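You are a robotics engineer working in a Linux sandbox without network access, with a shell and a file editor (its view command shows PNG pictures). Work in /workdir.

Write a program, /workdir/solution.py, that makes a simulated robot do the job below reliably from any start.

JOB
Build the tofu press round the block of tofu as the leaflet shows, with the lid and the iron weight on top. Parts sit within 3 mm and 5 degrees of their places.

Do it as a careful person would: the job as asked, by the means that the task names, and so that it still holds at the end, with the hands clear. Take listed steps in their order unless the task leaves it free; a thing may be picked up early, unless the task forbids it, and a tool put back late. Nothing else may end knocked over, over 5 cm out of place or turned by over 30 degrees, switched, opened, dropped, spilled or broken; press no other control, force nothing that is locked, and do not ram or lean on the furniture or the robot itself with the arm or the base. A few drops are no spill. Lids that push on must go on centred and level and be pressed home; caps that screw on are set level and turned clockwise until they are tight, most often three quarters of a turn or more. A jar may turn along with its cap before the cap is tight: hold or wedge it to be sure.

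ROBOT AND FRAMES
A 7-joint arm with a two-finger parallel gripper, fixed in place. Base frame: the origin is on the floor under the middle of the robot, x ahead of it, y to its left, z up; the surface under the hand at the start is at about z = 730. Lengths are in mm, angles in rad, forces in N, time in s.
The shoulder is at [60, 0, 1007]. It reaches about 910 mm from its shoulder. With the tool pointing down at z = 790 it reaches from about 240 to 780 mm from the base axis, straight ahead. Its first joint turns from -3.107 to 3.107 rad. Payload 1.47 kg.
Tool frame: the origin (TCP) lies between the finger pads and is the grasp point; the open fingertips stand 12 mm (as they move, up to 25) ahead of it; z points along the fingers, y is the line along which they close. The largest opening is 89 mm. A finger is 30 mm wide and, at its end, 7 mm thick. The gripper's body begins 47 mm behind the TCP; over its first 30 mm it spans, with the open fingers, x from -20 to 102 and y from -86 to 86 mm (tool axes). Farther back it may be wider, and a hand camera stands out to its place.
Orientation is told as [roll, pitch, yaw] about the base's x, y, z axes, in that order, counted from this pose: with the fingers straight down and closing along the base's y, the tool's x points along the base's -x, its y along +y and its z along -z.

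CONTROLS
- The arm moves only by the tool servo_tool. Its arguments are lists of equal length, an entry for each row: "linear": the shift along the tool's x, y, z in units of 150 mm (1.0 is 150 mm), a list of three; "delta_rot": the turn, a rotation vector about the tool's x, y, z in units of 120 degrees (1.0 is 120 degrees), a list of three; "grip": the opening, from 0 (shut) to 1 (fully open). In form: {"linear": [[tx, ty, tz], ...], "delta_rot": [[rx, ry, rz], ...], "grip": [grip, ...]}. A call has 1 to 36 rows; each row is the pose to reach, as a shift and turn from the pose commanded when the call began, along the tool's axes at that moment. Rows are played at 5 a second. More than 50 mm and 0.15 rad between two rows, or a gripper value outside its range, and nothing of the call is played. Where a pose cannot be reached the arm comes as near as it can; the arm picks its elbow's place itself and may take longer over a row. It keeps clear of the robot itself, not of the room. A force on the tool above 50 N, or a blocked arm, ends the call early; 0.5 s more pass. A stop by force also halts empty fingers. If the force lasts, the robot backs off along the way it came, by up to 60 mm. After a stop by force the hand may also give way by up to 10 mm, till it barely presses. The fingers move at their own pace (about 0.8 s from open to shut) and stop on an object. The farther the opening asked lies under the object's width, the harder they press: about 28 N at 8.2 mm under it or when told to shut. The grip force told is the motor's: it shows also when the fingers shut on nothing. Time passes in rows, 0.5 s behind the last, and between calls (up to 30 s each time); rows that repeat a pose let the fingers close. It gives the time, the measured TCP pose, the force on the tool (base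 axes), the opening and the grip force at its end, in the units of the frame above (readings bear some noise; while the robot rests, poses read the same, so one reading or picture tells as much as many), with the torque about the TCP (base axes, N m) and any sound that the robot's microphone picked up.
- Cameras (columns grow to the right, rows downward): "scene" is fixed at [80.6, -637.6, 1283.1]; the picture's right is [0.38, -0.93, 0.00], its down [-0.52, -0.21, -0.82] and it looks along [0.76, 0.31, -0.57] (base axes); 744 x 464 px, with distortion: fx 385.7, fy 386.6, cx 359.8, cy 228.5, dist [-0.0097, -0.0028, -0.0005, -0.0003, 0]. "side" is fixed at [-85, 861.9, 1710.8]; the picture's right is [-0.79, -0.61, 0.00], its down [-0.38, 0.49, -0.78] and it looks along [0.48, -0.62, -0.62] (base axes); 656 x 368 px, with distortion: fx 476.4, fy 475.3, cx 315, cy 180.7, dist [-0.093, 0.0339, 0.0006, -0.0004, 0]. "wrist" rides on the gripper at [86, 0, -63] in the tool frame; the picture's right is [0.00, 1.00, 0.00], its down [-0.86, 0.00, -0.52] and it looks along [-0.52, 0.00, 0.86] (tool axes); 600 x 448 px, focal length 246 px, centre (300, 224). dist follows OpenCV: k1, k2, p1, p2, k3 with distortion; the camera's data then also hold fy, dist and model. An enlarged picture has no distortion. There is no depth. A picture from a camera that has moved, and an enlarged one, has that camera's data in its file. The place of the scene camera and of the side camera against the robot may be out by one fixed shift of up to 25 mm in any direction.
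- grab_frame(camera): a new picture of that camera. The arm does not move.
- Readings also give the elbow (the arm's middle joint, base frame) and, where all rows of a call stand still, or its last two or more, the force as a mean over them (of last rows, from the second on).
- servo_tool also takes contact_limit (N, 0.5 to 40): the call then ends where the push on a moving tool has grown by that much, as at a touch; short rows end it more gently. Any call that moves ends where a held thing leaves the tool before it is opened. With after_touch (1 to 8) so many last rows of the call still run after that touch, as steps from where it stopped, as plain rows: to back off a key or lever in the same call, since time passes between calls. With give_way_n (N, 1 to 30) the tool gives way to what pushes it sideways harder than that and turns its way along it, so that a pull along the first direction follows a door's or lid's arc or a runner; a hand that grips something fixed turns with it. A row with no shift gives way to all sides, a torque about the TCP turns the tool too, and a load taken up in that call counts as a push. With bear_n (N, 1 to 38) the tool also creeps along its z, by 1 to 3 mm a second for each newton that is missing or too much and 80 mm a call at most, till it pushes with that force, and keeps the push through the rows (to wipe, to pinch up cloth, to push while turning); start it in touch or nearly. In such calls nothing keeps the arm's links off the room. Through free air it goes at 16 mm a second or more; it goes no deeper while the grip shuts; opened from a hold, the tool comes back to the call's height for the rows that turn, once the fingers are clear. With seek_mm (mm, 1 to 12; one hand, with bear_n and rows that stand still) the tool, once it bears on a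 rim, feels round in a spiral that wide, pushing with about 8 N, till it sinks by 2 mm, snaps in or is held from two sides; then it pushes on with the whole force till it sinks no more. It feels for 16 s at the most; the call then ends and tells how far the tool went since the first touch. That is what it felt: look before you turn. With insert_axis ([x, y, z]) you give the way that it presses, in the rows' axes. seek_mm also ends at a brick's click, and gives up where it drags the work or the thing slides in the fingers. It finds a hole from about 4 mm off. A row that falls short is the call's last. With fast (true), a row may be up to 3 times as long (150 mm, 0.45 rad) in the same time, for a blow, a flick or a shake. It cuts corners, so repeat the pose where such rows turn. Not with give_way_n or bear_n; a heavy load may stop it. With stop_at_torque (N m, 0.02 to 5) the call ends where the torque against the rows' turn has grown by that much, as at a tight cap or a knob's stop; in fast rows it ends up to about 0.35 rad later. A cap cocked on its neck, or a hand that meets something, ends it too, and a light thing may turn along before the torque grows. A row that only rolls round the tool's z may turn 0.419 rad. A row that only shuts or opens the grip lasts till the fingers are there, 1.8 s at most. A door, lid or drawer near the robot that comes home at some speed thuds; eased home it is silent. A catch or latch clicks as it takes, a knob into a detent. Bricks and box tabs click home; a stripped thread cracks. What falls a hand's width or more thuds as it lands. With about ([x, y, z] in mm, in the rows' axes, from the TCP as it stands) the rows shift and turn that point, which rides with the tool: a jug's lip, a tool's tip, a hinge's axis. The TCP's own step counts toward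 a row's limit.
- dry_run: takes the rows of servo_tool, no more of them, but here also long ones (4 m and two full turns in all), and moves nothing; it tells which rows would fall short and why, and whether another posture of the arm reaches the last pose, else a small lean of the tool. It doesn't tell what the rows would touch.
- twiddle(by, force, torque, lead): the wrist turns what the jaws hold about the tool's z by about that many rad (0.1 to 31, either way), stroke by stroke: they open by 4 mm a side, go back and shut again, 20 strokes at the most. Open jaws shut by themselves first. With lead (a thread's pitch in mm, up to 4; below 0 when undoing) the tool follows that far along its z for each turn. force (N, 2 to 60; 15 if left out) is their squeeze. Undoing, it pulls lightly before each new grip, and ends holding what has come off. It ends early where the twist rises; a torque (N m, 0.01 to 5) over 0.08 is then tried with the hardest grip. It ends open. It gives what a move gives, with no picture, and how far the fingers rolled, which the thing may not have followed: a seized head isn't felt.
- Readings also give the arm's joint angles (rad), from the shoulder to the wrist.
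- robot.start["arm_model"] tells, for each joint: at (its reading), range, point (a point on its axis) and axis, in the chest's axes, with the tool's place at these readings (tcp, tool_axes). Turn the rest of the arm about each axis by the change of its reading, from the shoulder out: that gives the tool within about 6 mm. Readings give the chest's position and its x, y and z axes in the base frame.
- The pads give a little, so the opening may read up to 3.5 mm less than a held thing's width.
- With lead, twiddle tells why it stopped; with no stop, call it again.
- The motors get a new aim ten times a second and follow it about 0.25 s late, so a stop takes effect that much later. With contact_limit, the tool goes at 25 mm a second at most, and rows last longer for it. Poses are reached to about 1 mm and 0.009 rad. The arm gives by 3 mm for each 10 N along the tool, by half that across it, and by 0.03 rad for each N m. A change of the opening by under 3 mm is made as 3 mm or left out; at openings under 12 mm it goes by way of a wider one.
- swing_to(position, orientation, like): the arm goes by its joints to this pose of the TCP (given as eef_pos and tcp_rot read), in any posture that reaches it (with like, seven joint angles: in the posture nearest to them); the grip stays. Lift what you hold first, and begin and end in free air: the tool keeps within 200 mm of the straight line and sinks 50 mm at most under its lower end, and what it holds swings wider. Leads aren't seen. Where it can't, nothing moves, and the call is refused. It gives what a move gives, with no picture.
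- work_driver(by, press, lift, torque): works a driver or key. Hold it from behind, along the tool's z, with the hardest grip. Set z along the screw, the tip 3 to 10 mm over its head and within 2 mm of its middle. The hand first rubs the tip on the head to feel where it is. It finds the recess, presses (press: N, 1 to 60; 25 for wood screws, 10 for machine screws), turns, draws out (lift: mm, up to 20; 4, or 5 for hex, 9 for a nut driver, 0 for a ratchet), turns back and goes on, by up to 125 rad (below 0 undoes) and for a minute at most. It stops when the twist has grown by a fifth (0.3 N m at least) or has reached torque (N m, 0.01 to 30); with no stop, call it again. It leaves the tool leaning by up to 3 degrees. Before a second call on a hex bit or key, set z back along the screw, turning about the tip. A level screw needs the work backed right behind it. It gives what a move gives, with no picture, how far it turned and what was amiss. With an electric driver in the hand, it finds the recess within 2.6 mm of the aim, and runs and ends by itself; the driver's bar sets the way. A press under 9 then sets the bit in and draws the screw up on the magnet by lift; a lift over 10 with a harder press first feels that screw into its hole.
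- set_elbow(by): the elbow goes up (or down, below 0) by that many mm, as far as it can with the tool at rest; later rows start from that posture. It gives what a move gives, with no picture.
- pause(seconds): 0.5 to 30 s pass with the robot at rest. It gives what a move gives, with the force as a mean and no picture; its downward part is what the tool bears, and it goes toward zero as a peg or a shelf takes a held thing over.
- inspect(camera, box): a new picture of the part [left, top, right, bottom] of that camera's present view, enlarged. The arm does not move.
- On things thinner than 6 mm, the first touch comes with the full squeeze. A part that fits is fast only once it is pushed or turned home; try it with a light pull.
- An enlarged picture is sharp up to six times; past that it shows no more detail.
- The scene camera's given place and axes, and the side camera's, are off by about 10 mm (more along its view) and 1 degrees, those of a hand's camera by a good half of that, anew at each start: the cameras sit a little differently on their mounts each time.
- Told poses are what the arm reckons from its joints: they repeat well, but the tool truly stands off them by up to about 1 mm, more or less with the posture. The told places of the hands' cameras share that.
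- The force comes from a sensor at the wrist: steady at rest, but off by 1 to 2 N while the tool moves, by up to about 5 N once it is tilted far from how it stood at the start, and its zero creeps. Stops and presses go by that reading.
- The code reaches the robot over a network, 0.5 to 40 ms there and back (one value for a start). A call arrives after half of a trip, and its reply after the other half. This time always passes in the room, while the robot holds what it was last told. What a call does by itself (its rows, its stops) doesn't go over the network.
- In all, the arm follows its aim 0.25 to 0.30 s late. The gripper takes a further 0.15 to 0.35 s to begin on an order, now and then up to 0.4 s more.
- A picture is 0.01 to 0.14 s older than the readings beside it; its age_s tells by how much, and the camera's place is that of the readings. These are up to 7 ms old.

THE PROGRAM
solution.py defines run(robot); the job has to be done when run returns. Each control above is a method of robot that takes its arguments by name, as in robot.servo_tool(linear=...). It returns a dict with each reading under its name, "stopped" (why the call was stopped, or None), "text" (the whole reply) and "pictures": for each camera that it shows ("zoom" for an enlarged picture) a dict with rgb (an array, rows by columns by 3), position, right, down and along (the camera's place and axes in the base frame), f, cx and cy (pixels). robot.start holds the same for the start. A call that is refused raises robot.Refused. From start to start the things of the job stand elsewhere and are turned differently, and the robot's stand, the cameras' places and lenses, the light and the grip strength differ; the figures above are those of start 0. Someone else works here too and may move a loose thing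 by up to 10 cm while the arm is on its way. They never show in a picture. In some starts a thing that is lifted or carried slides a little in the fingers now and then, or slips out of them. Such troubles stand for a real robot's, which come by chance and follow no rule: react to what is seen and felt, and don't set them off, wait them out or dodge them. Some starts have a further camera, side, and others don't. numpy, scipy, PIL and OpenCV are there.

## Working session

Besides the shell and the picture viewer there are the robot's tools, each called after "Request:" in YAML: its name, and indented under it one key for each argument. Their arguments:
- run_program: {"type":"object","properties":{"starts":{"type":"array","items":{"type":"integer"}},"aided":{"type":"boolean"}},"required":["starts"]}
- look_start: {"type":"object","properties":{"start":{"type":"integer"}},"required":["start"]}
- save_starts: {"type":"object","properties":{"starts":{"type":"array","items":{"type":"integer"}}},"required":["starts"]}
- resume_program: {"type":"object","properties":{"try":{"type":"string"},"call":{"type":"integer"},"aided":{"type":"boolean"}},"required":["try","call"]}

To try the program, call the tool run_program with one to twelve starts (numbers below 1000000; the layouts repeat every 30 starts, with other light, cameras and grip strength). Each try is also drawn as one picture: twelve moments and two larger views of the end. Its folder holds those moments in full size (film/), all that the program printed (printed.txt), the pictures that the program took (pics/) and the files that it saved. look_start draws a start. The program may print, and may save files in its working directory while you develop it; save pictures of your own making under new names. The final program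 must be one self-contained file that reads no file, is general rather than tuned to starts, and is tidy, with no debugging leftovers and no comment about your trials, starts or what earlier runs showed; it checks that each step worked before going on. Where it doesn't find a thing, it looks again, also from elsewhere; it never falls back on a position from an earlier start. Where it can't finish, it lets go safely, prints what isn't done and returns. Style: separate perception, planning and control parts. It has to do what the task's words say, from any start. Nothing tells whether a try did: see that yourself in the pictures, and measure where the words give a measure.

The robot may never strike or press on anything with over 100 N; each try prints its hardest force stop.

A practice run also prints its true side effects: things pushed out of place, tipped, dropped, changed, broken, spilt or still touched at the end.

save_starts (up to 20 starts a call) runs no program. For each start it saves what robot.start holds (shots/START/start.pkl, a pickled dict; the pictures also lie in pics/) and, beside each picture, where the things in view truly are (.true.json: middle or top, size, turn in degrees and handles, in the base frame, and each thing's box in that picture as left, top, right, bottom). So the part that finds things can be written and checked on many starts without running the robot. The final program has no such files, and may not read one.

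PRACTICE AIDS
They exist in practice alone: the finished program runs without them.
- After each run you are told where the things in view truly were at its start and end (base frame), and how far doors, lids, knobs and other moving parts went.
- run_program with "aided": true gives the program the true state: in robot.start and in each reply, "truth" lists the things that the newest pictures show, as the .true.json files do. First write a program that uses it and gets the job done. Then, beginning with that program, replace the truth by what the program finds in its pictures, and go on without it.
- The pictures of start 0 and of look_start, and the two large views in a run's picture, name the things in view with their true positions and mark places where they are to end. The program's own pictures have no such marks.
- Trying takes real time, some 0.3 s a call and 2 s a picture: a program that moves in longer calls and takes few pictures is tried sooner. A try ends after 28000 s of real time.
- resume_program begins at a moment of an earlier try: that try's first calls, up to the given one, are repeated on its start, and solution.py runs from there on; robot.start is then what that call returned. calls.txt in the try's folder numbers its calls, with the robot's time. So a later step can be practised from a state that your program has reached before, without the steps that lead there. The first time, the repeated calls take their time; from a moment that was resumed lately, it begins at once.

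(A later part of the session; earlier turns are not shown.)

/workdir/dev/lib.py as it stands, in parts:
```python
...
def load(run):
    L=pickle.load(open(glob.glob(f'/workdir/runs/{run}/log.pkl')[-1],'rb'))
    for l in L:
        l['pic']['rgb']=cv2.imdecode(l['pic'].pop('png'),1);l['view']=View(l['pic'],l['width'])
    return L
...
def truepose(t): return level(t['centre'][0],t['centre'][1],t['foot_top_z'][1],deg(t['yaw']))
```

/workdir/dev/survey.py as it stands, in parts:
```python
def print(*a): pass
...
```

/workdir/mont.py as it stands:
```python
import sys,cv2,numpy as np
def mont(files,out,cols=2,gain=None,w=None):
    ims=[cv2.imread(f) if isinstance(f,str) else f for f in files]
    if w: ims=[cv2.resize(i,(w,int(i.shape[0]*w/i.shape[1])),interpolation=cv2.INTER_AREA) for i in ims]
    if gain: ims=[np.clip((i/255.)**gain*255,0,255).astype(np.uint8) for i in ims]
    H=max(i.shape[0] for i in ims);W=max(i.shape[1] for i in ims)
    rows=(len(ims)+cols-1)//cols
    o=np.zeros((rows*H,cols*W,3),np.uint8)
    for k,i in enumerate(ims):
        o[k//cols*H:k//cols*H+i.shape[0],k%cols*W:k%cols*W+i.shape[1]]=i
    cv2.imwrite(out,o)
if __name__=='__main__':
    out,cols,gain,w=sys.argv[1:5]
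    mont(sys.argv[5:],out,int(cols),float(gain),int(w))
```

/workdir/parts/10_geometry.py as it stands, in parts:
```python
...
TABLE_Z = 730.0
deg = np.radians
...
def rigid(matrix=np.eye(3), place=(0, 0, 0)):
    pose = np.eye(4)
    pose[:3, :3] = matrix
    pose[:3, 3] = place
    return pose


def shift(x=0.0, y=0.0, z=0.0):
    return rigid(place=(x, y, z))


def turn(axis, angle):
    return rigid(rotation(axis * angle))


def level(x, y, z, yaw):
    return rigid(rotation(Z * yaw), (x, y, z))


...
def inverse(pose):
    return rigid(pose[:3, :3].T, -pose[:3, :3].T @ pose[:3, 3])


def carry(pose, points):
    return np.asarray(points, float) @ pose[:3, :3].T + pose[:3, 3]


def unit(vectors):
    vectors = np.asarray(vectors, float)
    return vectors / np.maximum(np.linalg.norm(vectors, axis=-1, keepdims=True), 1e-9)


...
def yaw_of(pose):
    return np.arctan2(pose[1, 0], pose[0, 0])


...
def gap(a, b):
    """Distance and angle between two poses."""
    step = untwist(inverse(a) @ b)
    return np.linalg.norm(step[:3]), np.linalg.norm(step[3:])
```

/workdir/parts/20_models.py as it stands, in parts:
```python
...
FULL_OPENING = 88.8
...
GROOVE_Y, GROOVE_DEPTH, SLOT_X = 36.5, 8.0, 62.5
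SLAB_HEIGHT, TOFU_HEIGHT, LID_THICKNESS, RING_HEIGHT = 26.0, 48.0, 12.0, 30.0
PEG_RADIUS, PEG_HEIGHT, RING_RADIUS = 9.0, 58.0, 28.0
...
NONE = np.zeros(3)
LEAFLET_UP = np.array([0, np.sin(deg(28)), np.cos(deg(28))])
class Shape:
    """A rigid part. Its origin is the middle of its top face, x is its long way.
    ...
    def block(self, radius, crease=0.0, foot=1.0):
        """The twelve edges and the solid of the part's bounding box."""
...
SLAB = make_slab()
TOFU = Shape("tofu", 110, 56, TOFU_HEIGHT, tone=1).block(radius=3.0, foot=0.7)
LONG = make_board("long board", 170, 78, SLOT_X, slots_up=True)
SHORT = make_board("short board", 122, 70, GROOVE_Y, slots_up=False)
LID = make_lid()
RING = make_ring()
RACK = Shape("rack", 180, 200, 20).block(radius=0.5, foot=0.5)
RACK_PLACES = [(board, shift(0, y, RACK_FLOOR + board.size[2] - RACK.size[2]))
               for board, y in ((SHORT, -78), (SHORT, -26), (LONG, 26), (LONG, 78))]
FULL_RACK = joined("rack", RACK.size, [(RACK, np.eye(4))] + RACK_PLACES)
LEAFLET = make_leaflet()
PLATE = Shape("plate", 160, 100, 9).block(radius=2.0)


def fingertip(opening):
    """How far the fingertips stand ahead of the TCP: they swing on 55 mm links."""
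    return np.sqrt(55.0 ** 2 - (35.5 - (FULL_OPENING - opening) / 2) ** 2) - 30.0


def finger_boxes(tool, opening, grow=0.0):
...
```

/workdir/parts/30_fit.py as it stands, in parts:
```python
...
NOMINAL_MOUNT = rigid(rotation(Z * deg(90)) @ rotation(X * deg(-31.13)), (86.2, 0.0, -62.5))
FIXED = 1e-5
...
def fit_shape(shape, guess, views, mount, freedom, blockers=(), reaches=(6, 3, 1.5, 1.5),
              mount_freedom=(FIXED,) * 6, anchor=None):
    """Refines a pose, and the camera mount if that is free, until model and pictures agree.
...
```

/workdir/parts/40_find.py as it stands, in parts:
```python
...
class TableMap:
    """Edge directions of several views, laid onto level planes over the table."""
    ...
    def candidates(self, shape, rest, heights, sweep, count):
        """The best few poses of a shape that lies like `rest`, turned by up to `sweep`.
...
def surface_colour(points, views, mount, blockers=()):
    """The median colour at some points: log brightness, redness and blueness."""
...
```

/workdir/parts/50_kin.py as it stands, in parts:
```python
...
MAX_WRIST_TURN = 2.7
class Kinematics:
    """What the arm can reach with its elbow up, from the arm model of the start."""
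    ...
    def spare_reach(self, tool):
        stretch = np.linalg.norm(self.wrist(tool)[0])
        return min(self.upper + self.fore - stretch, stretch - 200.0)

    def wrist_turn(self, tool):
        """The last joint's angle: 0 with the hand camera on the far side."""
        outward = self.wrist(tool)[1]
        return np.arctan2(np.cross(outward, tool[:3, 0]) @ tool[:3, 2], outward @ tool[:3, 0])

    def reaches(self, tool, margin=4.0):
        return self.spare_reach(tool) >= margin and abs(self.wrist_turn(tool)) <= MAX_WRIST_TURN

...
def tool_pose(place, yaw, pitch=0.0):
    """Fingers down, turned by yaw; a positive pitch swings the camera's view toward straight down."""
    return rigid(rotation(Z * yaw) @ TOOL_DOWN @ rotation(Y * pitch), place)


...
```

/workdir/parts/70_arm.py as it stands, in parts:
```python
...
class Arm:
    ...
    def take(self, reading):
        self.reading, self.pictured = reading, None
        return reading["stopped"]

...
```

```bash
cd /workdir; python3 - <<'E'
s=open('parts/20_models.py').read()
s=s.replace('PLATE = Shape("plate", 160, 100, 9).block(radius=2.0)\n','')
open('parts/20_models.py','w').write(s)
E
cat > parts/45_scene.py <<'E'

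# =============================================================================
# Perception: what is where
# =============================================================================

ON_TABLE = (12, 12, 1.0, FIXED, FIXED, 0.15)
LOOSE = (12, 12, 8, 0.1, 0.1, 0.15)
WIDE_REACHES = (10, 6, 3, 1.5, 1.5)


class Part:
    """A part of the press: where it is, and the places on the slab that it may take."""

    def __init__(self, shape, places):
        self.shape, self.places = shape, places
        self.name = shape.name
        self.pose = None
        self.place = None


def looks_right(shape, colour):
    """Whether a colour, taken against the slab's grey, can be that of the part."""
    bright, red, blue = colour
    if shape is RING:
        return bright < -0.5
    if shape is TOFU:
        return bright > 0.45 and red < 0.12 or bright > -0.4 and -0.03 < red < 0.11 and -0.23 < blue < -0.035
    return bright > -0.9 and red > 0.0 and red - blue > 0.2


def face_points(shape, pose):
    """Points spread over the part's upper face."""
    up = np.argmax(np.abs(pose[2, :3]))
    spread = [np.linspace(-0.33, 0.33, 4) if k != up else [0.5 * np.sign(pose[2, up])] for k in range(3)]
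    return carry(pose, np.array(list(itertools.product(*spread))) * shape.size - Z * shape.size[2] / 2)


class Scene:
    def __init__(self):
        self.mount = NOMINAL_MOUNT
        self.table = TABLE_Z
        self.slab = self.rack = self.leaflet = self.grey = None
        self.survey = []
        wall, lid = LONG.size[2] - GROOVE_DEPTH, TOFU_HEIGHT + LID_THICKNESS
        self.tofu = Part(TOFU, [shift(z=TOFU_HEIGHT)])
        grooves = [shift(0, s * GROOVE_Y, wall) for s in (-1, 1)]
        slots = [level(s * SLOT_X, 0, wall, deg(90)) for s in (-1, 1)]
        self.boards = [Part(LONG, grooves), Part(LONG, grooves), Part(SHORT, slots), Part(SHORT, slots)]
        self.lid = Part(LID, [shift(z=lid)])
        self.ring = Part(RING, [shift(z=lid + RING_HEIGHT)])
        self.parts = [self.tofu, *self.boards, self.lid, self.ring]

    def placed(self):
        return [part for part in self.parts if part.place is not None]

    def free_places(self, part):
        taken = [other.place for other in self.placed()]
        return [place for place in part.places if not any(place is t for t in taken)]

    def set_slab(self, pose):
        """The parts that are built in move with the slab."""
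        for part in self.placed():
            part.pose = pose @ inverse(self.slab) @ part.pose
        self.slab = pose

    def boxes(self, without=(), grow=0.0):
        """Everything known that stands on the table."""
        things = [(SLAB, self.slab), (RACK, self.rack)] + [(p.shape, p.pose) for p in self.parts if p not in without]
        boxes = [b for shape, pose in things if pose is not None and shape not in without
                 for b in shape.boxes(pose, grow)]
        if self.leaflet is not None:
            sheet = self.leaflet @ rigid(np.c_[X, np.cross(LEAFLET_UP, X), LEAFLET_UP])
            boxes.append((sheet @ shift(0, 20, 150), np.array([210, 22, 150]) + grow))
        return boxes

    def track(self, part, views, freedom=LOOSE, reaches=WIDE_REACHES):
        """Fits a part near where it was last seen."""
        return fit_shape(part.shape, part.pose, views, self.mount, freedom, self.boxes([part], 1.5), reaches)

    def track_slab(self, views, freedom=ON_TABLE, reaches=WIDE_REACHES):
        return fit_shape(SLAB, self.slab, views, self.mount, freedom, self.boxes([SLAB], 2.0), reaches)

    def search(self, table_map, shape, rest, heights, sweep, freedom=ON_TABLE, without=(), count=5):
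        """Fits of the likeliest places of a shape, the best first."""
        blockers = self.boxes([shape, *without], 1.5)
        fits = []
        for _, guess in table_map.candidates(shape, shift(z=self.table) @ rest, heights, sweep, count):
            fit = fit_shape(shape, guess, table_map.views, self.mount, freedom, blockers, (8, 4, 2))
            if fit.seen > 15:
                fits.append(fit)
        return sorted(fits, key=lambda fit: -fit.score)

    def find_slab(self, views):
        fits = self.search(TableMap(views, self.mount), SLAB, shift(z=SLAB_HEIGHT), [0], np.pi,
                           (12, 12, 12, 0.02, 0.02, 0.15), self.placed(), count=3)
        if not fits or fits[0].score < 0.38 or fits[0].seen < 100:
            return False
        self.set_slab(level(*fits[0].pose[:3, 3], yaw_of(fits[0].pose)))
        return True

    def calibrate(self, views):
        """Finds how the hand camera sits on its mount, and the table's height, from views of the slab."""
        guess = level(*self.slab[:2, 3], TABLE_Z + SLAB_HEIGHT, yaw_of(self.slab))
        fit = fit_shape(SLAB, guess, views, NOMINAL_MOUNT, (20, 20, 5, FIXED, FIXED, 0.1), (),
                        (24, 18, 12, 8, 5, 3, 1.5, 1.5), (5, 5, 5, 0.01, 0.01, 0.01))
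        if fit.score < 0.55:
            return False
        self.slab, self.mount, self.table = fit.pose, fit.mount, fit.pose[2, 3] - SLAB_HEIGHT
        middle = np.array([(x, y, 0) for x in range(-45, 46, 15) for y in (-18, -8, 8, 18)])
        self.grey = surface_colour(carry(self.slab, middle), views, self.mount)
        return True

    def find_leaflet(self, table_map):
        fits = self.search(table_map, LEAFLET, np.eye(4), [2], 2 * np.pi, count=3)
        if fits and fits[0].score > 0.4:
            self.leaflet = fits[0].pose
        return self.leaflet is not None

    def find_rack(self, table_map):
        fits = self.search(table_map, FULL_RACK, shift(z=RACK.size[2]), [58, 66], 2 * np.pi,
                           without=[RACK, *self.boards], count=3)
        if not fits or fits[0].score < 0.5:
            return False
        self.rack = fits[0].pose
        for board, (_, place) in zip(self.boards, RACK_PLACES[::-1]):
            board.pose = self.rack @ place
        return True

    def find_part(self, part, table_map):
        shape = part.shape
        lift = 4 if shape is TOFU else 0
        fits = self.search(table_map, shape, shift(z=shape.size[2] + lift), [0], 0 if shape is RING else np.pi,
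                           LOOSE if shape is TOFU else ON_TABLE, [part], count=8)
        for fit in fits:
            colour = surface_colour(face_points(shape, fit.pose), table_map.views, self.mount, self.boxes([part]))
            if fit.score > 0.42 and colour is not None and looks_right(shape, colour - self.grey):
                part.pose = fit.pose
                return True
        return False

    def is_bare(self, points):
        """Whether the survey shows nothing but the green table top at these points."""
        for point in points:
            colour = surface_colour(point[None], self.survey, self.mount, self.boxes(grow=3))
            if colour is None or max((colour - self.grey)[1:]) > -0.06:
                return False
        return True

E
cat > parts/60_plan.py <<'E'

# =============================================================================
# Planning: clearance, routes and grasps
# =============================================================================


def box_points(low, high, spacing):
    """Points on the faces of a box."""
    axes = [np.linspace(a, b, int(np.ceil((b - a) / spacing)) + 1) for a, b in zip(low, high)]
    grid = np.stack(np.meshgrid(*axes), -1).reshape(-1, 3)
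    return grid[np.any(np.isclose(grid, low) | np.isclose(grid, high), axis=1)]


def solid_points(boxes, spacing):
    return np.vstack([carry(pose, box_points(-half, half, spacing)) for pose, half in boxes])


HAND_BODY = np.vstack([box_points((-20, -86, -77), (20, 86, -47), 18), box_points((20, -45, -90), (105, 45, -47), 18),
                       box_points((-55, -60, -170), (60, 60, -77), 25), box_points((-50, -50, -300), (50, 50, -170), 35)])


def hand_points(opening):
    return np.vstack([solid_points(finger_boxes(np.eye(4), opening), 10), HAND_BODY])


def clearance(points, boxes, table):
    """The least distance of the points from the boxes and the table; below zero where they collide."""
    least = points[:, 2].min() - table
    low, high = points.min(0), points.max(0)
    for pose, half in boxes:
        if np.linalg.norm(np.clip(pose[:3, 3], low, high) - pose[:3, 3]) - np.linalg.norm(half) < least:
            beyond = np.abs((points - pose[:3, 3]) @ pose[:3, :3]) - half
            least = min(least, (np.linalg.norm(np.maximum(beyond, 0), axis=1) + np.minimum(beyond.max(1), 0)).min())
    return least


class Handling:
    """How a kind of part is gripped and put in."""

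    def __init__(self, width, opening, squeeze, top, depth, offsets, spins, max_pitch, entry, push, in_hand):
        self.width, self.opening, self.squeeze = width, opening, squeeze
        self.top, self.depth, self.offsets, self.spins, self.max_pitch = top, depth, offsets, spins, max_pitch
        self.entry, self.push, self.in_hand = entry, push, in_hand


TWO_WAYS, ALL_ROUND = deg([0, 180]), deg(np.arange(0, 360, 15))
BOARD_IN_HAND = (6, 0.7, 4, 0.006, 0.08, 0.006)
HANDLING = {
    TOFU: Handling(56, FULL_OPENING, 3.0, 0, 34, (0, -10, 10), TWO_WAYS, 35, 0, 3.0, (6, 1, 5, 0.03, 0.1, 0.02)),
    LONG: Handling(9, 30, 9.0, 0, 17, (0, -15, 15, -30, 30), TWO_WAYS, 40, GROOVE_DEPTH, 10.0, BOARD_IN_HAND),
    SHORT: Handling(9, 30, 9.0, 0, 17, (0,), TWO_WAYS, 40, 70, 10.0, BOARD_IN_HAND),
    LID: Handling(18, 50, 18.0, PEG_HEIGHT, 32, (0,), ALL_ROUND, 25, 22, 3.5, (4, 4, 5, 0.05, 0.05, 0.1)),
    RING: Handling(56, FULL_OPENING, 56.0, 0, 16, (0,), ALL_ROUND, 40, PEG_HEIGHT, 4.0, (4, 4, 4, 0.05, 0.05, FIXED)),
}


def grasp_pose(handling, spin, pitch, offset):
    """The tool in the part's frame. Its lowest finger corner stays near the handling's depth."""
    tip, slope = fingertip(handling.width), abs(np.sin(pitch))
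    depth = handling.depth + 4 * slope
    pad = np.array([-0.4 * 15 * np.sin(pitch), 0, tip - 0.45 * depth])
    pose = tool_pose(NONE, spin, pitch)
    pose[:3, 3] = X * offset - pose[:3, :3] @ pad
    pose[2, 3] = handling.top - depth + tip * np.cos(pitch) + 15 * slope
    return pose


def raised(pose, height):
    return shift(z=height) @ pose


def backed(tool, distance):
    return tool @ shift(z=-distance)


class Plan:
    def __init__(self, grasp, place=None, spin=0.0):
        self.grasp, self.place, self.spin = grasp, place, spin


class Planner:
    def __init__(self, scene, kinematics):
        self.scene, self.kinematics = scene, kinematics

    def room(self, points, poses, without=()):
        cloud = np.vstack([carry(pose, points) for pose in poses])
        return clearance(cloud, self.scene.boxes(without), self.scene.table)

    def pulled_in(self, tool, margin=8.0):
        """The pose, moved toward the robot as far as its reach calls for."""
        inward = unit((self.kinematics.shoulder - tool[:3, 3]) * (1, 1, 0))
        for distance in range(0, 300, 4):
            pose = shift(*inward * distance) @ tool
            if self.kinematics.spare_reach(pose) >= margin:
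                return pose
        return tool

    def route(self, start, end, opening, part=None, step=30.0):
        """A path for the hand, and the part that it holds, that is within reach and keeps clear."""
        points, held = hand_points(opening), np.eye(4)
        if part is not None:
            held = inverse(start) @ part.pose
            points = np.vstack([points, solid_points(part.shape.boxes(held), 15)])
        needed = min(15.0, *(self.room(points, [pose], [part]) - 2 for pose in (start, end)))
        reach = min(3.0, *(self.kinematics.spare_reach(pose) - 0.5 for pose in (start, end)))
        best = None
        for rise, radius in ((None, None), (0, None), (0, 620), (40, 620), (40, 520), (100, 520), (180, 450)):
            stops = [start, end]
            if rise is not None:
                top = max(start[2, 3], end[2, 3]) + rise
                middle = [self.pulled_in(self.at_radius(raised(p, top - p[2, 3]), radius)) for p in stops]
                stops = [start, *middle, end]
            path = [pose for a, b in zip(stops, stops[1:]) if gap(a, b)[0] > 1 or b is end
                    for pose in self.kinematics.path(a, b, step, held)]
            short = max(0, reach - min(map(self.kinematics.spare_reach, path)))
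            short += 100 * max(0, max(abs(self.kinematics.wrist_turn(p)) for p in path[1:]) - 2.95)
            short += max(0, needed - min(self.room(points, path[i:i + 3], [part]) for i in range(0, len(path), 3)))
            if best is None or short < best[0]:
                best = short, path
            if short == 0:
                break
        return best[1]

    @staticmethod
    def at_radius(tool, radius):
        distance = np.hypot(*tool[:2, 3])
        if radius is None or distance <= radius:
            return tool
        return shift(*tool[:2, 3] * (radius / distance - 1)) @ tool

    def strain(self, tools, points, without):
        """The cost of a set of tool poses; infinite if one is out of reach or collides."""
        spare = min(map(self.kinematics.spare_reach, tools))
        wrist = max(abs(self.kinematics.wrist_turn(tool)) for tool in tools)
        if spare < 3 or wrist > MAX_WRIST_TURN:
            return np.inf
        room = self.room(points, tools, without)
        if room < 1.5:
            return np.inf
        return 0.6 * max(0, 18 - spare) + 8 * max(0, wrist - 2.0) + 0.8 * max(0, 15 - room) + 3 * max(0, 4 - room)

    def pick_strain(self, part, tool):
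        points = hand_points(HANDLING[part.shape].opening)
        return self.strain([tool, raised(tool, 18), backed(tool, 25), backed(tool, 55)], points, [part])

    def goal(self, part, place, spin):
        return self.scene.slab @ place @ turn(Z, spin)

    def best_place(self, part, grasp):
        """The cheapest (cost, place, spin) for a part that is held like this."""
        handling = HANDLING[part.shape]
        points = hand_points(handling.width + 12)
        spins = ALL_ROUND[::2] if part.shape is RING else TWO_WAYS
        best = np.inf, None, 0.0
        for place, spin in itertools.product(self.scene.free_places(part), spins):
            tool = self.goal(part, place, spin) @ grasp
            cost = self.strain([tool, raised(tool, handling.entry + 25)], points, [part])
            cost += 0.5 * abs(self.kinematics.wrist_turn(tool)) - 0.01 * np.hypot(*tool[:2, 3]) + 8
            if cost < best[0]:
                best = cost, place, spin
        return best

    def plan(self, part):
        """The best grasp with which the part can go straight to its place, or None."""
        handling = HANDLING[part.shape]
        options = []
        for pitch in range(-10, handling.max_pitch + 1, 5):
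            for spin, offset in itertools.product(handling.spins, handling.offsets):
                grasp = grasp_pose(handling, spin, deg(pitch), offset)
                if self.kinematics.reaches(part.pose @ grasp, 3):
                    bias = 0.4 * abs(pitch) - 0.3 * min(pitch, 0) + 0.25 * abs(offset)
                    options.append((bias + 0.5 * abs(self.kinematics.wrist_turn(part.pose @ grasp)), grasp))
        best = np.inf, None
        for cost, grasp in sorted(options, key=lambda option: option[0]):
            if cost < best[0]:
                cost += self.pick_strain(part, part.pose @ grasp)
            if cost < best[0]:
                extra, place, spin = self.best_place(part, grasp)
                if cost + extra < best[0]:
                    best = cost + extra, Plan(grasp, place, spin)
        return best[1]

E
cat > dev/t9.py <<'E'
exec(open('/workdir/dev/lib.py').read())
import json
for i in range(20):
    s=pickle.load(open(f'shots/{i}/start.pkl','rb'));T={}
    for f in glob.glob(f'shots/{i}/pics/*.true.json'):
        for t in json.load(open(f))['things']: T.setdefault(t['name'].split()[0],{})[tuple(t['centre'])]=t
    T={k:list(v.values()) for k,v in T.items()}
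    sc=Scene();k=Kinematics(s);pl=Planner(sc,k)
    sc.slab=truepose(T['grooved'][0]);c=np.mean([t['centre'] for t in T['long']+T['short']],0);sc.rack=level(c[0],c[1],750,deg(T['long'][0]['yaw']))
    for b,(_,p) in zip(sc.boards,RACK_PLACES[::-1]): b.pose=sc.rack@p
    sc.tofu.pose=truepose(T['firm'][0]);sc.tofu.pose[2,3]=T['firm'][0]['centre'][2]+24;sc.lid.pose=truepose(T['pressing'][0])@shift(z=-58);sc.ring.pose=truepose(T['iron'][0])
    sc.leaflet=level(830,30,730,deg(-90))
    o='';t0=time.time()
    for p in [sc.tofu,sc.boards[1],sc.boards[0],sc.boards[3],sc.boards[2],sc.lid,sc.ring]:
        P=pl.plan(p)
        if P is None: o+=' %s NONE |'%p.name[:5];P=Plan(None,sc.free_places(p)[0],0)
        else:
            g=P.grasp;o+=' %s p%.0f x%.0f r%.0f w%.1f,%.1f |'%(p.name[:5],np.degrees(np.arcsin(g[2,0])),g[0,3],k.spare_reach(p.pose@g),k.wrist_turn(p.pose@g),k.wrist_turn(pl.goal(p,P.place,P.spin)@g))
        p.place=P.place;p.pose=pl.goal(p,P.place,P.spin)
    print(i,o,round(time.time()-t0,1))
E
python3 dev/t9.py
```

```text
0  tofu p0 x0 r53 w0.4,-1.1 | long  p0 x0 r55 w-0.6,-1.1 | long  p0 x0 r26 w-0.6,-1.1 | short p0 x0 r106 w-0.4,0.6 | short p0 x0 r82 w-0.5,0.4 | lid p0 x0 r53 w-0.2,0.7 | ring  p0 x0 r99 w0.0,0.5 | 1.8
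1  tofu p0 x0 r114 w0.4,-0.9 | long  p0 x0 r77 w-1.3,-1.0 | long  p0 x0 r26 w-1.4,-0.9 | short p0 x0 r178 w-1.3,0.7 | short p0 x0 r128 w-1.3,0.5 | lid p5 x0 r38 w0.0,-1.5 | ring  p0 x0 r100 w0.1,0.6 | 3.5
2  tofu p0 x0 r92 w0.8,0.6 | long  p0 x0 r69 w-1.0,0.7 | long  p0 x0 r26 w-1.0,0.6 | short p0 x0 r152 w-0.9,-1.0 | short p0 x0 r112 w-0.9,-0.8 | lid p5 x0 r35 w0.1,-0.7 | ring  p0 x0 r67 w-0.2,-0.9 | 2.8
3  tofu p0 x0 r38 w1.2,0.1 | long  p0 x0 r95 w-0.7,0.0 | long  p0 x0 r59 w-0.8,0.2 | short p0 x0 r160 w-0.6,-1.5 | short p0 x0 r129 w-0.7,-1.5 | lid NONE | ring  p0 x0 r63 w-0.2,-1.5 | 2.6
4  tofu p0 x0 r44 w0.4,-1.4 | long  p0 x0 r122 w-1.2,-1.4 | long  p0 x0 r73 w-1.3,-1.4 | short p0 x0 r219 w-1.2,0.3 | short p0 x0 r171 w-1.2,0.1 | lid p0 x0 r32 w-0.1,0.4 | ring  p10 x-1 r27 w-0.1,0.2 | 2.4
5  tofu NONE | long  p0 x0 r56 w-0.9,1.1 | long  p5 x1 r27 w-1.0,1.0 | short p0 x0 r135 w-0.8,-0.7 | short p0 x0 r97 w-0.9,-0.4 | lid p0 x0 r26 w0.4,-0.8 | ring  p0 x0 r178 w-0.1,-0.6 | 4.2
6  tofu p0 x0 r206 w0.7,-0.0 | long  p0 x0 r53 w-1.2,0.0 | long  p15 x3 r24 w-1.3,-0.1 | short p0 x0 r149 w-1.1,1.5 | short p0 x0 r102 w-1.2,1.5 | lid p0 x0 r51 w-0.8,0.7 | ring  p5 x-0 r18 w0.0,1.6 | 2.1
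7  tofu p0 x0 r69 w-1.4,1.4 | long  p0 x0 r164 w-1.3,1.4 | long  p0 x0 r114 w-1.3,1.4 | short p0 x0 r185 w-1.3,-0.3 | short p0 x0 r215 w-1.3,-0.0 | lid p0 x0 r58 w-0.1,0.6 | ring  p25 x3 r26 w-0.2,-0.2 | 2.2
8  tofu p0 x0 r172 w-0.3,-0.0 | long  p0 x0 r116 w-1.0,-0.1 | long  p0 x0 r72 w-1.1,0.0 | short p0 x0 r203 w-0.9,1.6 | short p0 x0 r161 w-1.0,1.6 | lid p0 x0 r164 w-0.3,-0.0 | ring  p0 x0 r33 w0.2,1.6 | 2.0
9  tofu p0 x0 r112 w0.4,-1.5 | long  p0 x0 r150 w-1.1,-1.5 | long  p0 x0 r103 w-1.1,-1.4 | short p0 x0 r207 w-1.0,0.2 | short p0 x0 r197 w-1.1,-0.0 | lid p0 x0 r55 w0.6,-0.1 | ring  p0 x0 r25 w-0.2,0.1 | 3.1
10  tofu p0 x0 r29 w0.1,1.5 | long  p0 x0 r134 w-0.6,1.5 | long  p0 x0 r103 w-0.7,1.5 | short p0 x0 r188 w-0.5,-0.2 | short p0 x0 r163 w-0.5,0.1 | lid p0 x0 r47 w-0.2,0.7 | ring  p0 x0 r17 w-0.2,-0.1 | 2.5
11  tofu p0 x0 r223 w1.1,1.2 | long  p0 x0 r31 w-1.6,1.3 | long  NONE | short p0 x0 r136 w-1.6,-0.4 | short p0 x0 r84 w-1.6,-0.2 | lid p0 x0 r55 w0.1,-0.3 | ring  p0 x0 r136 w-0.2,-0.3 | 1.8
12  tofu p0 x0 r196 w1.1,0.2 | long  p0 x0 r46 w-1.4,0.2 | long  p30 x-9 r8 w-1.5,0.1 | short p0 x0 r149 w-1.4,-1.4 | short p0 x0 r98 w-1.4,-1.4 | lid p5 x-0 r36 w-0.2,0.4 | ring  p0 x0 r18 w-0.0,-1.4 | 1.7
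13  tofu p0 x0 r218 w-0.1,1.3 | long  p0 x0 r96 w-0.7,1.3 | long  p0 x0 r62 w-0.8,1.3 | short p0 x0 r158 w-0.6,-0.4 | short p0 x0 r129 w-0.6,-0.1 | lid p0 x0 r28 w0.1,-0.5 | ring  p10 x-1 r19 w0.0,-0.3 | 1.5
14  tofu p0 x0 r201 w0.3,-0.3 | long  p5 x1 r28 w-1.3,-0.4 | long  p35 x6 r6 w-1.5,-0.4 | short p0 x0 r118 w-1.2,1.3 | short p0 x0 r70 w-1.2,1.2 | lid p0 x0 r33 w0.5,-0.3 | ring  p0 x0 r55 w-0.1,1.3 | 2.4
15  tofu p0 x0 r146 w-1.0,-0.6 | long  p0 x0 r147 w-1.2,-0.6 | long  p0 x0 r99 w-1.2,-0.5 | short p0 x0 r206 w-1.1,1.0 | short p0 x0 r196 w-1.2,0.9 | lid p10 x-1 r27 w-0.2,0.2 | ring  p0 x0 r70 w-0.2,1.0 | 1.8
16  tofu p0 x0 r150 w-0.6,0.0 | long  p0 x0 r51 w-1.2,-0.0 | long  p15 x3 r23 w-1.3,0.1 | short p0 x0 r147 w-1.1,-1.5 | short p0 x0 r100 w-1.2,-1.5 | lid p0 x0 r39 w0.1,0.0 | ring  p0 x0 r89 w-0.2,-1.5 | 2.3
17  tofu p0 x0 r83 w-1.0,-0.1 | long  p0 x0 r35 w-0.8,-0.2 | long  p10 x2 r28 w-0.9,-0.0 | short p0 x0 r104 w-0.7,1.5 | short p0 x0 r71 w-0.7,1.4 | lid p0 x0 r23 w0.1,0.1 | ring  p35 x-1 r20 w-0.3,1.5 | 1.4
18  tofu NONE | long  p0 x0 r125 w-1.2,0.4 | long  p0 x0 r77 w-1.2,0.3 | short p0 x0 r221 w-1.1,-1.2 | short p0 x0 r174 w-1.2,-1.2 | lid p0 x0 r38 w0.1,-0.4 | ring  p0 x0 r169 w-0.0,-1.2 | 2.3
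19  tofu p0 x0 r143 w-0.9,-0.7 | long  p0 x0 r99 w-0.5,-0.8 | long  p0 x0 r71 w-0.6,-0.7 | short p0 x0 r145 w-0.4,0.9 | short p0 x0 r124 w-0.5,0.7 | lid p10 x-0 r21 w-0.0,0.3 | ring  p0 x0 r72 w-0.1,0.8 | 2.2
```

```bash
cd /workdir && ls -la . parts dev && wc -l parts/* && cat parts/10_geometry.py parts/20_models.py
```

```text
.:
total 72
drwxr-xr-x  8 agent agent  4096 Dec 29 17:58 .
drwxr-xr-x 22 root  root   4096 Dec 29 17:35 ..
drwxr-xr-x  2 agent agent  4096 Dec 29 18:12 dev
-rw-r--r--  1 agent agent   711 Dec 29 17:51 mont.py
drwxr-xr-x  2 agent agent  4096 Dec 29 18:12 parts
drwxr-xr-x  2 agent agent  4096 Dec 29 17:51 pics
drwxr-xr-x 16 agent agent  4096 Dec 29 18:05 runs
drwxr-xr-x 22 agent agent  4096 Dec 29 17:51 shots
-rw-r--r--  1 agent agent 28332 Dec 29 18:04 solution.py
-rw-r--r--  1 agent agent   591 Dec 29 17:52 st.py
-rw-r--r--  1 agent agent   554 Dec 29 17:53 st2.py
drwxr-xr-x  3 agent agent  4096 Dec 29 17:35 start0

dev:
total 76
drwxr-xr-x 2 agent agent 4096 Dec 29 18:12 .
drwxr-xr-x 8 agent agent 4096 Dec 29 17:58 ..
-rw-r--r-- 1 agent agent 2613 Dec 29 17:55 base0.py
-rw-r--r-- 1 agent agent 1669 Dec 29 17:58 cal0.py
-rw-r--r-- 1 agent agent  440 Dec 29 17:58 cal9.pkl
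-rw-r--r-- 1 agent agent 2363 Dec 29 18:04 lib.py
-rw-r--r-- 1 agent agent 2203 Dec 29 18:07 mounts.pkl
-rw-r--r-- 1 agent agent 1493 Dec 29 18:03 rec.py
-rw-r--r-- 1 agent agent  989 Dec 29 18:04 survey.py
-rw-r--r-- 1 agent agent 1322 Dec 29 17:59 t1.py
-rw-r--r-- 1 agent agent 1147 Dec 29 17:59 t2.py
-rw-r--r-- 1 agent agent 1665 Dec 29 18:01 t3.py
-rw-r--r-- 1 agent agent 1086 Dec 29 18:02 t4.py
-rw-r--r-- 1 agent agent 1713 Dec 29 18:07 t5.py
-rw-r--r-- 1 agent agent 1091 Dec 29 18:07 t6.py
-rw-r--r-- 1 agent agent 1270 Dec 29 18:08 t7.py
-rw-r--r-- 1 agent agent 1586 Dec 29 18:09 t8.py
-rw-r--r-- 1 agent agent 1357 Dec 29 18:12 t9.py
-rw-r--r-- 1 agent agent  761 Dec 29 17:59 vis0.py

parts:
total 72
drwxr-xr-x 2 agent agent 4096 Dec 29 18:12 .
drwxr-xr-x 8 agent agent 4096 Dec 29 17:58 ..
-rw-r--r-- 1 agent agent 2093 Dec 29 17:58 10_geometry.py
-rw-r--r-- 1 agent agent 8677 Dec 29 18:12 20_models.py
-rw-r--r-- 1 agent agent 8650 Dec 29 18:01 30_fit.py
-rw-r--r-- 1 agent agent 5785 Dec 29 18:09 40_find.py
-rw-r--r-- 1 agent agent 6921 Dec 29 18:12 45_scene.py
-rw-r--r-- 1 agent agent 3832 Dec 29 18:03 50_kin.py
-rw-r--r-- 1 agent agent 8636 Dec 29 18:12 60_plan.py
-rw-r--r-- 1 agent agent 3645 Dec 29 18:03 70_arm.py
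   94 parts/10_geometry.py
  184 parts/20_models.py
  170 parts/30_fit.py
  109 parts/40_find.py
  148 parts/45_scene.py
   80 parts/50_kin.py
  182 parts/60_plan.py
   96 parts/70_arm.py
 1063 total
"""Builds the tofu press as its leaflet shows.

Order: tofu on the slab's mark, long boards into the grooves, short boards
across them, lid on the tofu, ring weight over the lid's peg.

Sections: geometry, part models, perception, planning, control, the job.
Lengths are in mm and angles in rad. A pose is a 4 x 4 matrix.
"""
import itertools

import cv2
import numpy as np
from scipy import ndimage
from scipy.spatial.transform import Rotation

# =============================================================================
# Geometry
# =============================================================================

X, Y, Z = np.eye(3)
TOOL_DOWN = np.diag([-1.0, 1.0, -1.0])
TABLE_Z = 730.0
deg = np.radians


def rotation(vector):
    return cv2.Rodrigues(np.asarray(vector, float))[0]


def rotvec(matrix):
    return Rotation.from_matrix(matrix[:3, :3]).as_rotvec()


def rigid(matrix=np.eye(3), place=(0, 0, 0)):
    pose = np.eye(4)
    pose[:3, :3] = matrix
    pose[:3, 3] = place
    return pose


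def shift(x=0.0, y=0.0, z=0.0):
    return rigid(place=(x, y, z))


def turn(axis, angle):
    return rigid(rotation(axis * angle))


def level(x, y, z, yaw):
    return rigid(rotation(Z * yaw), (x, y, z))


def twist(step):
    return rigid(rotation(step[3:]), step[:3])


def untwist(pose):
    return np.r_[pose[:3, 3], rotvec(pose)]


def inverse(pose):
    return rigid(pose[:3, :3].T, -pose[:3, :3].T @ pose[:3, 3])


def carry(pose, points):
    return np.asarray(points, float) @ pose[:3, :3].T + pose[:3, 3]


def unit(vectors):
    vectors = np.asarray(vectors, float)
    return vectors / np.maximum(np.linalg.norm(vectors, axis=-1, keepdims=True), 1e-9)


def dots(a, b):
    return np.sum(a * b, axis=-1)


def wrap(angle):
    return (angle + np.pi) % (2 * np.pi) - np.pi


def yaw_of(pose):
    return np.arctan2(pose[1, 0], pose[0, 0])


def tilt_of(pose):
    return np.arccos(np.clip(pose[2, 2], -1, 1))


def gap(a, b):
    """Distance and angle between two poses."""
    step = untwist(inverse(a) @ b)
    return np.linalg.norm(step[:3]), np.linalg.norm(step[3:])


# =============================================================================
# Part models: the edges that a camera can see, and the solids that hide them
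# =============================================================================

FULL_OPENING = 88.8
THICKNESS = 9.0
GROOVE_Y, GROOVE_DEPTH, SLOT_X = 36.5, 8.0, 62.5
SLAB_HEIGHT, TOFU_HEIGHT, LID_THICKNESS, RING_HEIGHT = 26.0, 48.0, 12.0, 30.0
PEG_RADIUS, PEG_HEIGHT, RING_RADIUS = 9.0, 58.0, 28.0
RACK_FLOOR = 8.0
NONE = np.zeros(3)
LEAFLET_UP = np.array([0, np.sin(deg(28)), np.cos(deg(28))])


class Shape:
    """A rigid part. Its origin is the middle of its top face, x is its long way.

    Each edge sample has a place, a tangent, the normals of the two faces that
    meet there, a rounding radius, the direction of its brighter side, and a
    weight for when it is an outline and for when both faces show.
    """

    def __init__(self, name, length, width, height, tone=0):
        self.name = name
        self.size = np.array([length, width, height], float)
        self.tone = tone
        self.samples = np.zeros((0, 18))
        self.solids = []

    def add(self, points, tangents, first, second, radius, bright, outline, crease):
        count = len(points)
        columns = [np.broadcast_to(c, (count, 3)) for c in (points, tangents, first, second, bright)]
        columns += [np.full((count, 1), c) for c in (radius, outline, crease)]
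        self.samples = np.vstack([self.samples, np.hstack(columns)])

    def line(self, a, b, first, second, radius=0.0, bright=NONE, outline=1.0, crease=0.0, spacing=4.0):
        a, b = np.array(a, float), np.array(b, float)
        count = max(2, round(np.linalg.norm(b - a) / spacing))
        points = a + np.outer((np.arange(count) + 0.5) / count, b - a)
        self.add(points, unit(b - a), first, second, radius, bright, outline, crease)

    def mark(self, a, b, bright, weight=1.0, spacing=4.0):
        self.line(a, b, Z, Z, bright=bright, crease=weight, spacing=spacing)

    def rim(self, radius, z, face, outward=1, bright=0, outline=1.0, crease=0.0, spacing=3.0):
        angles = np.linspace(0, 2 * np.pi, round(2 * np.pi * radius / spacing), endpoint=False)
        radial = np.c_[np.cos(angles), np.sin(angles), 0 * angles]
        self.add(radial * radius + Z * z, np.cross(Z, radial), face, radial * outward,
                 0.0, radial * bright, outline, crease)

    def barrel(self, radius, low, high, weight=1.0):
        for sx, sy in itertools.product((-1, 1), repeat=2):
            self.line(Z * low, Z * high, X * sx, Y * sy, radius, outline=weight)

    def solid(self, low, high):
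        low, high = np.array(low, float), np.array(high, float)
        self.solids.append(((low + high) / 2, (high - low) / 2))

    def block(self, radius, crease=0.0, foot=1.0):
        """The twelve edges and the solid of the part's bounding box."""
        half, middle = self.size / 2, -Z * self.size[2] / 2
        axes = np.eye(3)
        for i, j, k in ((0, 1, 2), (1, 0, 2), (2, 0, 1)):
            for sj, sk in itertools.product((-1, 1), repeat=2):
                centre = middle + axes[j] * sj * (half[j] - radius) + axes[k] * sk * (half[k] - radius)
                run = axes[i] * (half[i] - radius - 1)
                at_foot = k == 2 and sk < 0
                self.line(centre - run, centre + run, axes[j] * sj, axes[k] * sk, radius,
                          outline=foot if at_foot else 1.0, crease=crease)
        self.solid(middle - half, middle + half)
        return self

    def boxes(self, pose, grow=0.0):
        return [(pose @ shift(*centre), half + grow) for centre, half in self.solids]


def make_slab():
    slab = Shape("slab", 210, 140, SLAB_HEIGHT).block(radius=2.0, foot=0.3)
    slab.samples[:, 16] *= 0.3
    for s in (-1, 1):
        for inner in (-1, 1):
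            slab.mark((-50, s * 26 + inner, 0), (50, s * 26 + inner, 0), -Y * inner)
            slab.mark((s * 53 + inner, -23, 0), (s * 53 + inner, 23, 0), -X * inner, spacing=2.5)
            wall = s * GROOVE_Y + inner * 4.8
            slab.mark((-83, wall, -1.2), (83, wall, -1.2), Y * inner, 0.5)
        for y in (-GROOVE_Y, GROOVE_Y):
            slab.mark((s * 85.3, y - 3.5, -1.2), (s * 85.3, y + 3.5, -1.2), X * s, 0.5, spacing=2.0)
    return slab


def make_board(name, length, height, slot_x, slots_up):
    board = Shape(name, length, THICKNESS, height, tone=1)
    end, face, depth = length / 2, THICKNESS / 2, 35.0
    near, far, mouth = slot_x - 4.8, slot_x + 4.8, 1.2
    spans = [(-end, -far - mouth), (-near + mouth, near - mouth), (far + mouth, end)]
    tops = spans if slots_up else [(-end, end)]
    feet = [(-end, end)] if slots_up else spans
    slot_low, slot_high = (-depth, 0.0) if slots_up else (-height, depth - height)
    for s in (-1, 1):
        y = s * face
        for a, b in tops:
            board.line((a + 1, y, 0), (b - 1, y, 0), Z, Y * s, crease=0.6)
            x = b if s > 0 else a
            board.line((x, 1 - face, 0), (x, face - 1, 0), Z, X * s, crease=0.6, spacing=1.0)
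        for a, b in feet:
            board.line((a + 1, y, -height), (b - 1, y, -height), -Z, Y * s)
        board.line((s * end, 1 - face, -height), (s * end, face - 1, -height), -Z, X * s, spacing=1.0)
        for e in (-1, 1):
            board.line((e * end, y, -1), (e * end, y, 1 - height), X * e, Y * s, crease=0.3)
            for x, side in ((near, e), (far, -e)):
                board.line((e * x, y, slot_low + 2), (e * x, y, slot_high - 2), X * side, Y * s, crease=0.3)
    for a, b in ((-end, -far), (-near, near), (far, end)):
        board.solid((a, -face, -height), (b, face, 0))
    board.solid((-end, -face, -height if slots_up else slot_high), (end, face, slot_low if slots_up else 0))
    return board


def make_lid():
    lid = Shape("lid", 113, 61, LID_THICKNESS, tone=1).block(radius=1.5, crease=0.0, foot=0.5)
    lid.barrel(PEG_RADIUS, 3, PEG_HEIGHT - 4, 0.5)
    lid.rim(PEG_RADIUS, PEG_HEIGHT - 2.5, Z, outline=0.5, crease=0.3, spacing=2.0)
    lid.rim(PEG_RADIUS - 2.5, PEG_HEIGHT, Z, outline=0.5, crease=0.3, spacing=2.0)
    lid.solid((-PEG_RADIUS + 1, -PEG_RADIUS + 1, 0), (PEG_RADIUS - 1, PEG_RADIUS - 1, PEG_HEIGHT - 2.5))
    return lid


def make_ring():
    ring = Shape("ring weight", 2 * RING_RADIUS, 2 * RING_RADIUS, RING_HEIGHT, tone=-1)
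    ring.rim(RING_RADIUS, -1.0, Z, crease=0.3)
    ring.rim(RING_RADIUS, 1.0 - RING_HEIGHT, -Z, outline=0.4)
    ring.barrel(RING_RADIUS, 2 - RING_HEIGHT, -2, 0.6)
    ring.rim(12.0, 0.0, Z, outward=-1, bright=1, outline=0.3, crease=0.3)
    ring.solid((-20, -20, -RING_HEIGHT), (20, 20, 0))
    return ring


def make_leaflet():
    """A sheet that leans back; its origin is the middle of its lower edge."""
    leaflet = Shape("leaflet", 420, 193, 0, tone=1)
    leaflet.line((-208, 0, 2), (208, 0, 2), Z, Z, bright=Y, crease=1.0, spacing=8.0)
    for s in (-1, 1):
        foot = np.array([s * 210, 0, 2])
        leaflet.line(foot, foot + 200 * LEAFLET_UP, Z, Z, bright=-X * s, crease=1.0, spacing=8.0)
    return leaflet


def joined(name, size, members):
    """One shape out of several (shape, pose) pairs."""
    whole = Shape(name, *size, tone=1)
    for shape, pose in members:
        samples = shape.samples.copy()
        samples[:, :3] = carry(pose, samples[:, :3])
        whole.samples = np.vstack([whole.samples, samples])
        whole.solids += [(carry(pose, centre), half) for centre, half in shape.solids]
    return whole


SLAB = make_slab()
TOFU = Shape("tofu", 110, 56, TOFU_HEIGHT, tone=1).block(radius=3.0, foot=0.7)
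LONG = make_board("long board", 170, 78, SLOT_X, slots_up=True)
SHORT = make_board("short board", 122, 70, GROOVE_Y, slots_up=False)
LID = make_lid()
RING = make_ring()
RACK = Shape("rack", 180, 200, 20).block(radius=0.5, foot=0.5)
RACK_PLACES = [(board, shift(0, y, RACK_FLOOR + board.size[2] - RACK.size[2]))
               for board, y in ((SHORT, -78), (SHORT, -26), (LONG, 26), (LONG, 78))]
FULL_RACK = joined("rack", RACK.size, [(RACK, np.eye(4))] + RACK_PLACES)
LEAFLET = make_leaflet()


def fingertip(opening):
    """How far the fingertips stand ahead of the TCP: they swing on 55 mm links."""
    return np.sqrt(55.0 ** 2 - (35.5 - (FULL_OPENING - opening) / 2) ** 2) - 30.0


def finger_boxes(tool, opening, grow=0.0):
    tip, boxes = fingertip(opening), []
    for s in (-1, 1):
        for near, far, thick in ((tip, tip - 14, 7.0), (tip - 14, tip - 42, 14.0), (tip - 42, tip - 90, 34.0)):
            centre = (0, s * (opening + thick) / 2, (near + far) / 2)
            boxes.append((tool @ shift(*centre), np.array([15, thick / 2, (near - far) / 2]) + grow))
    return boxes
```

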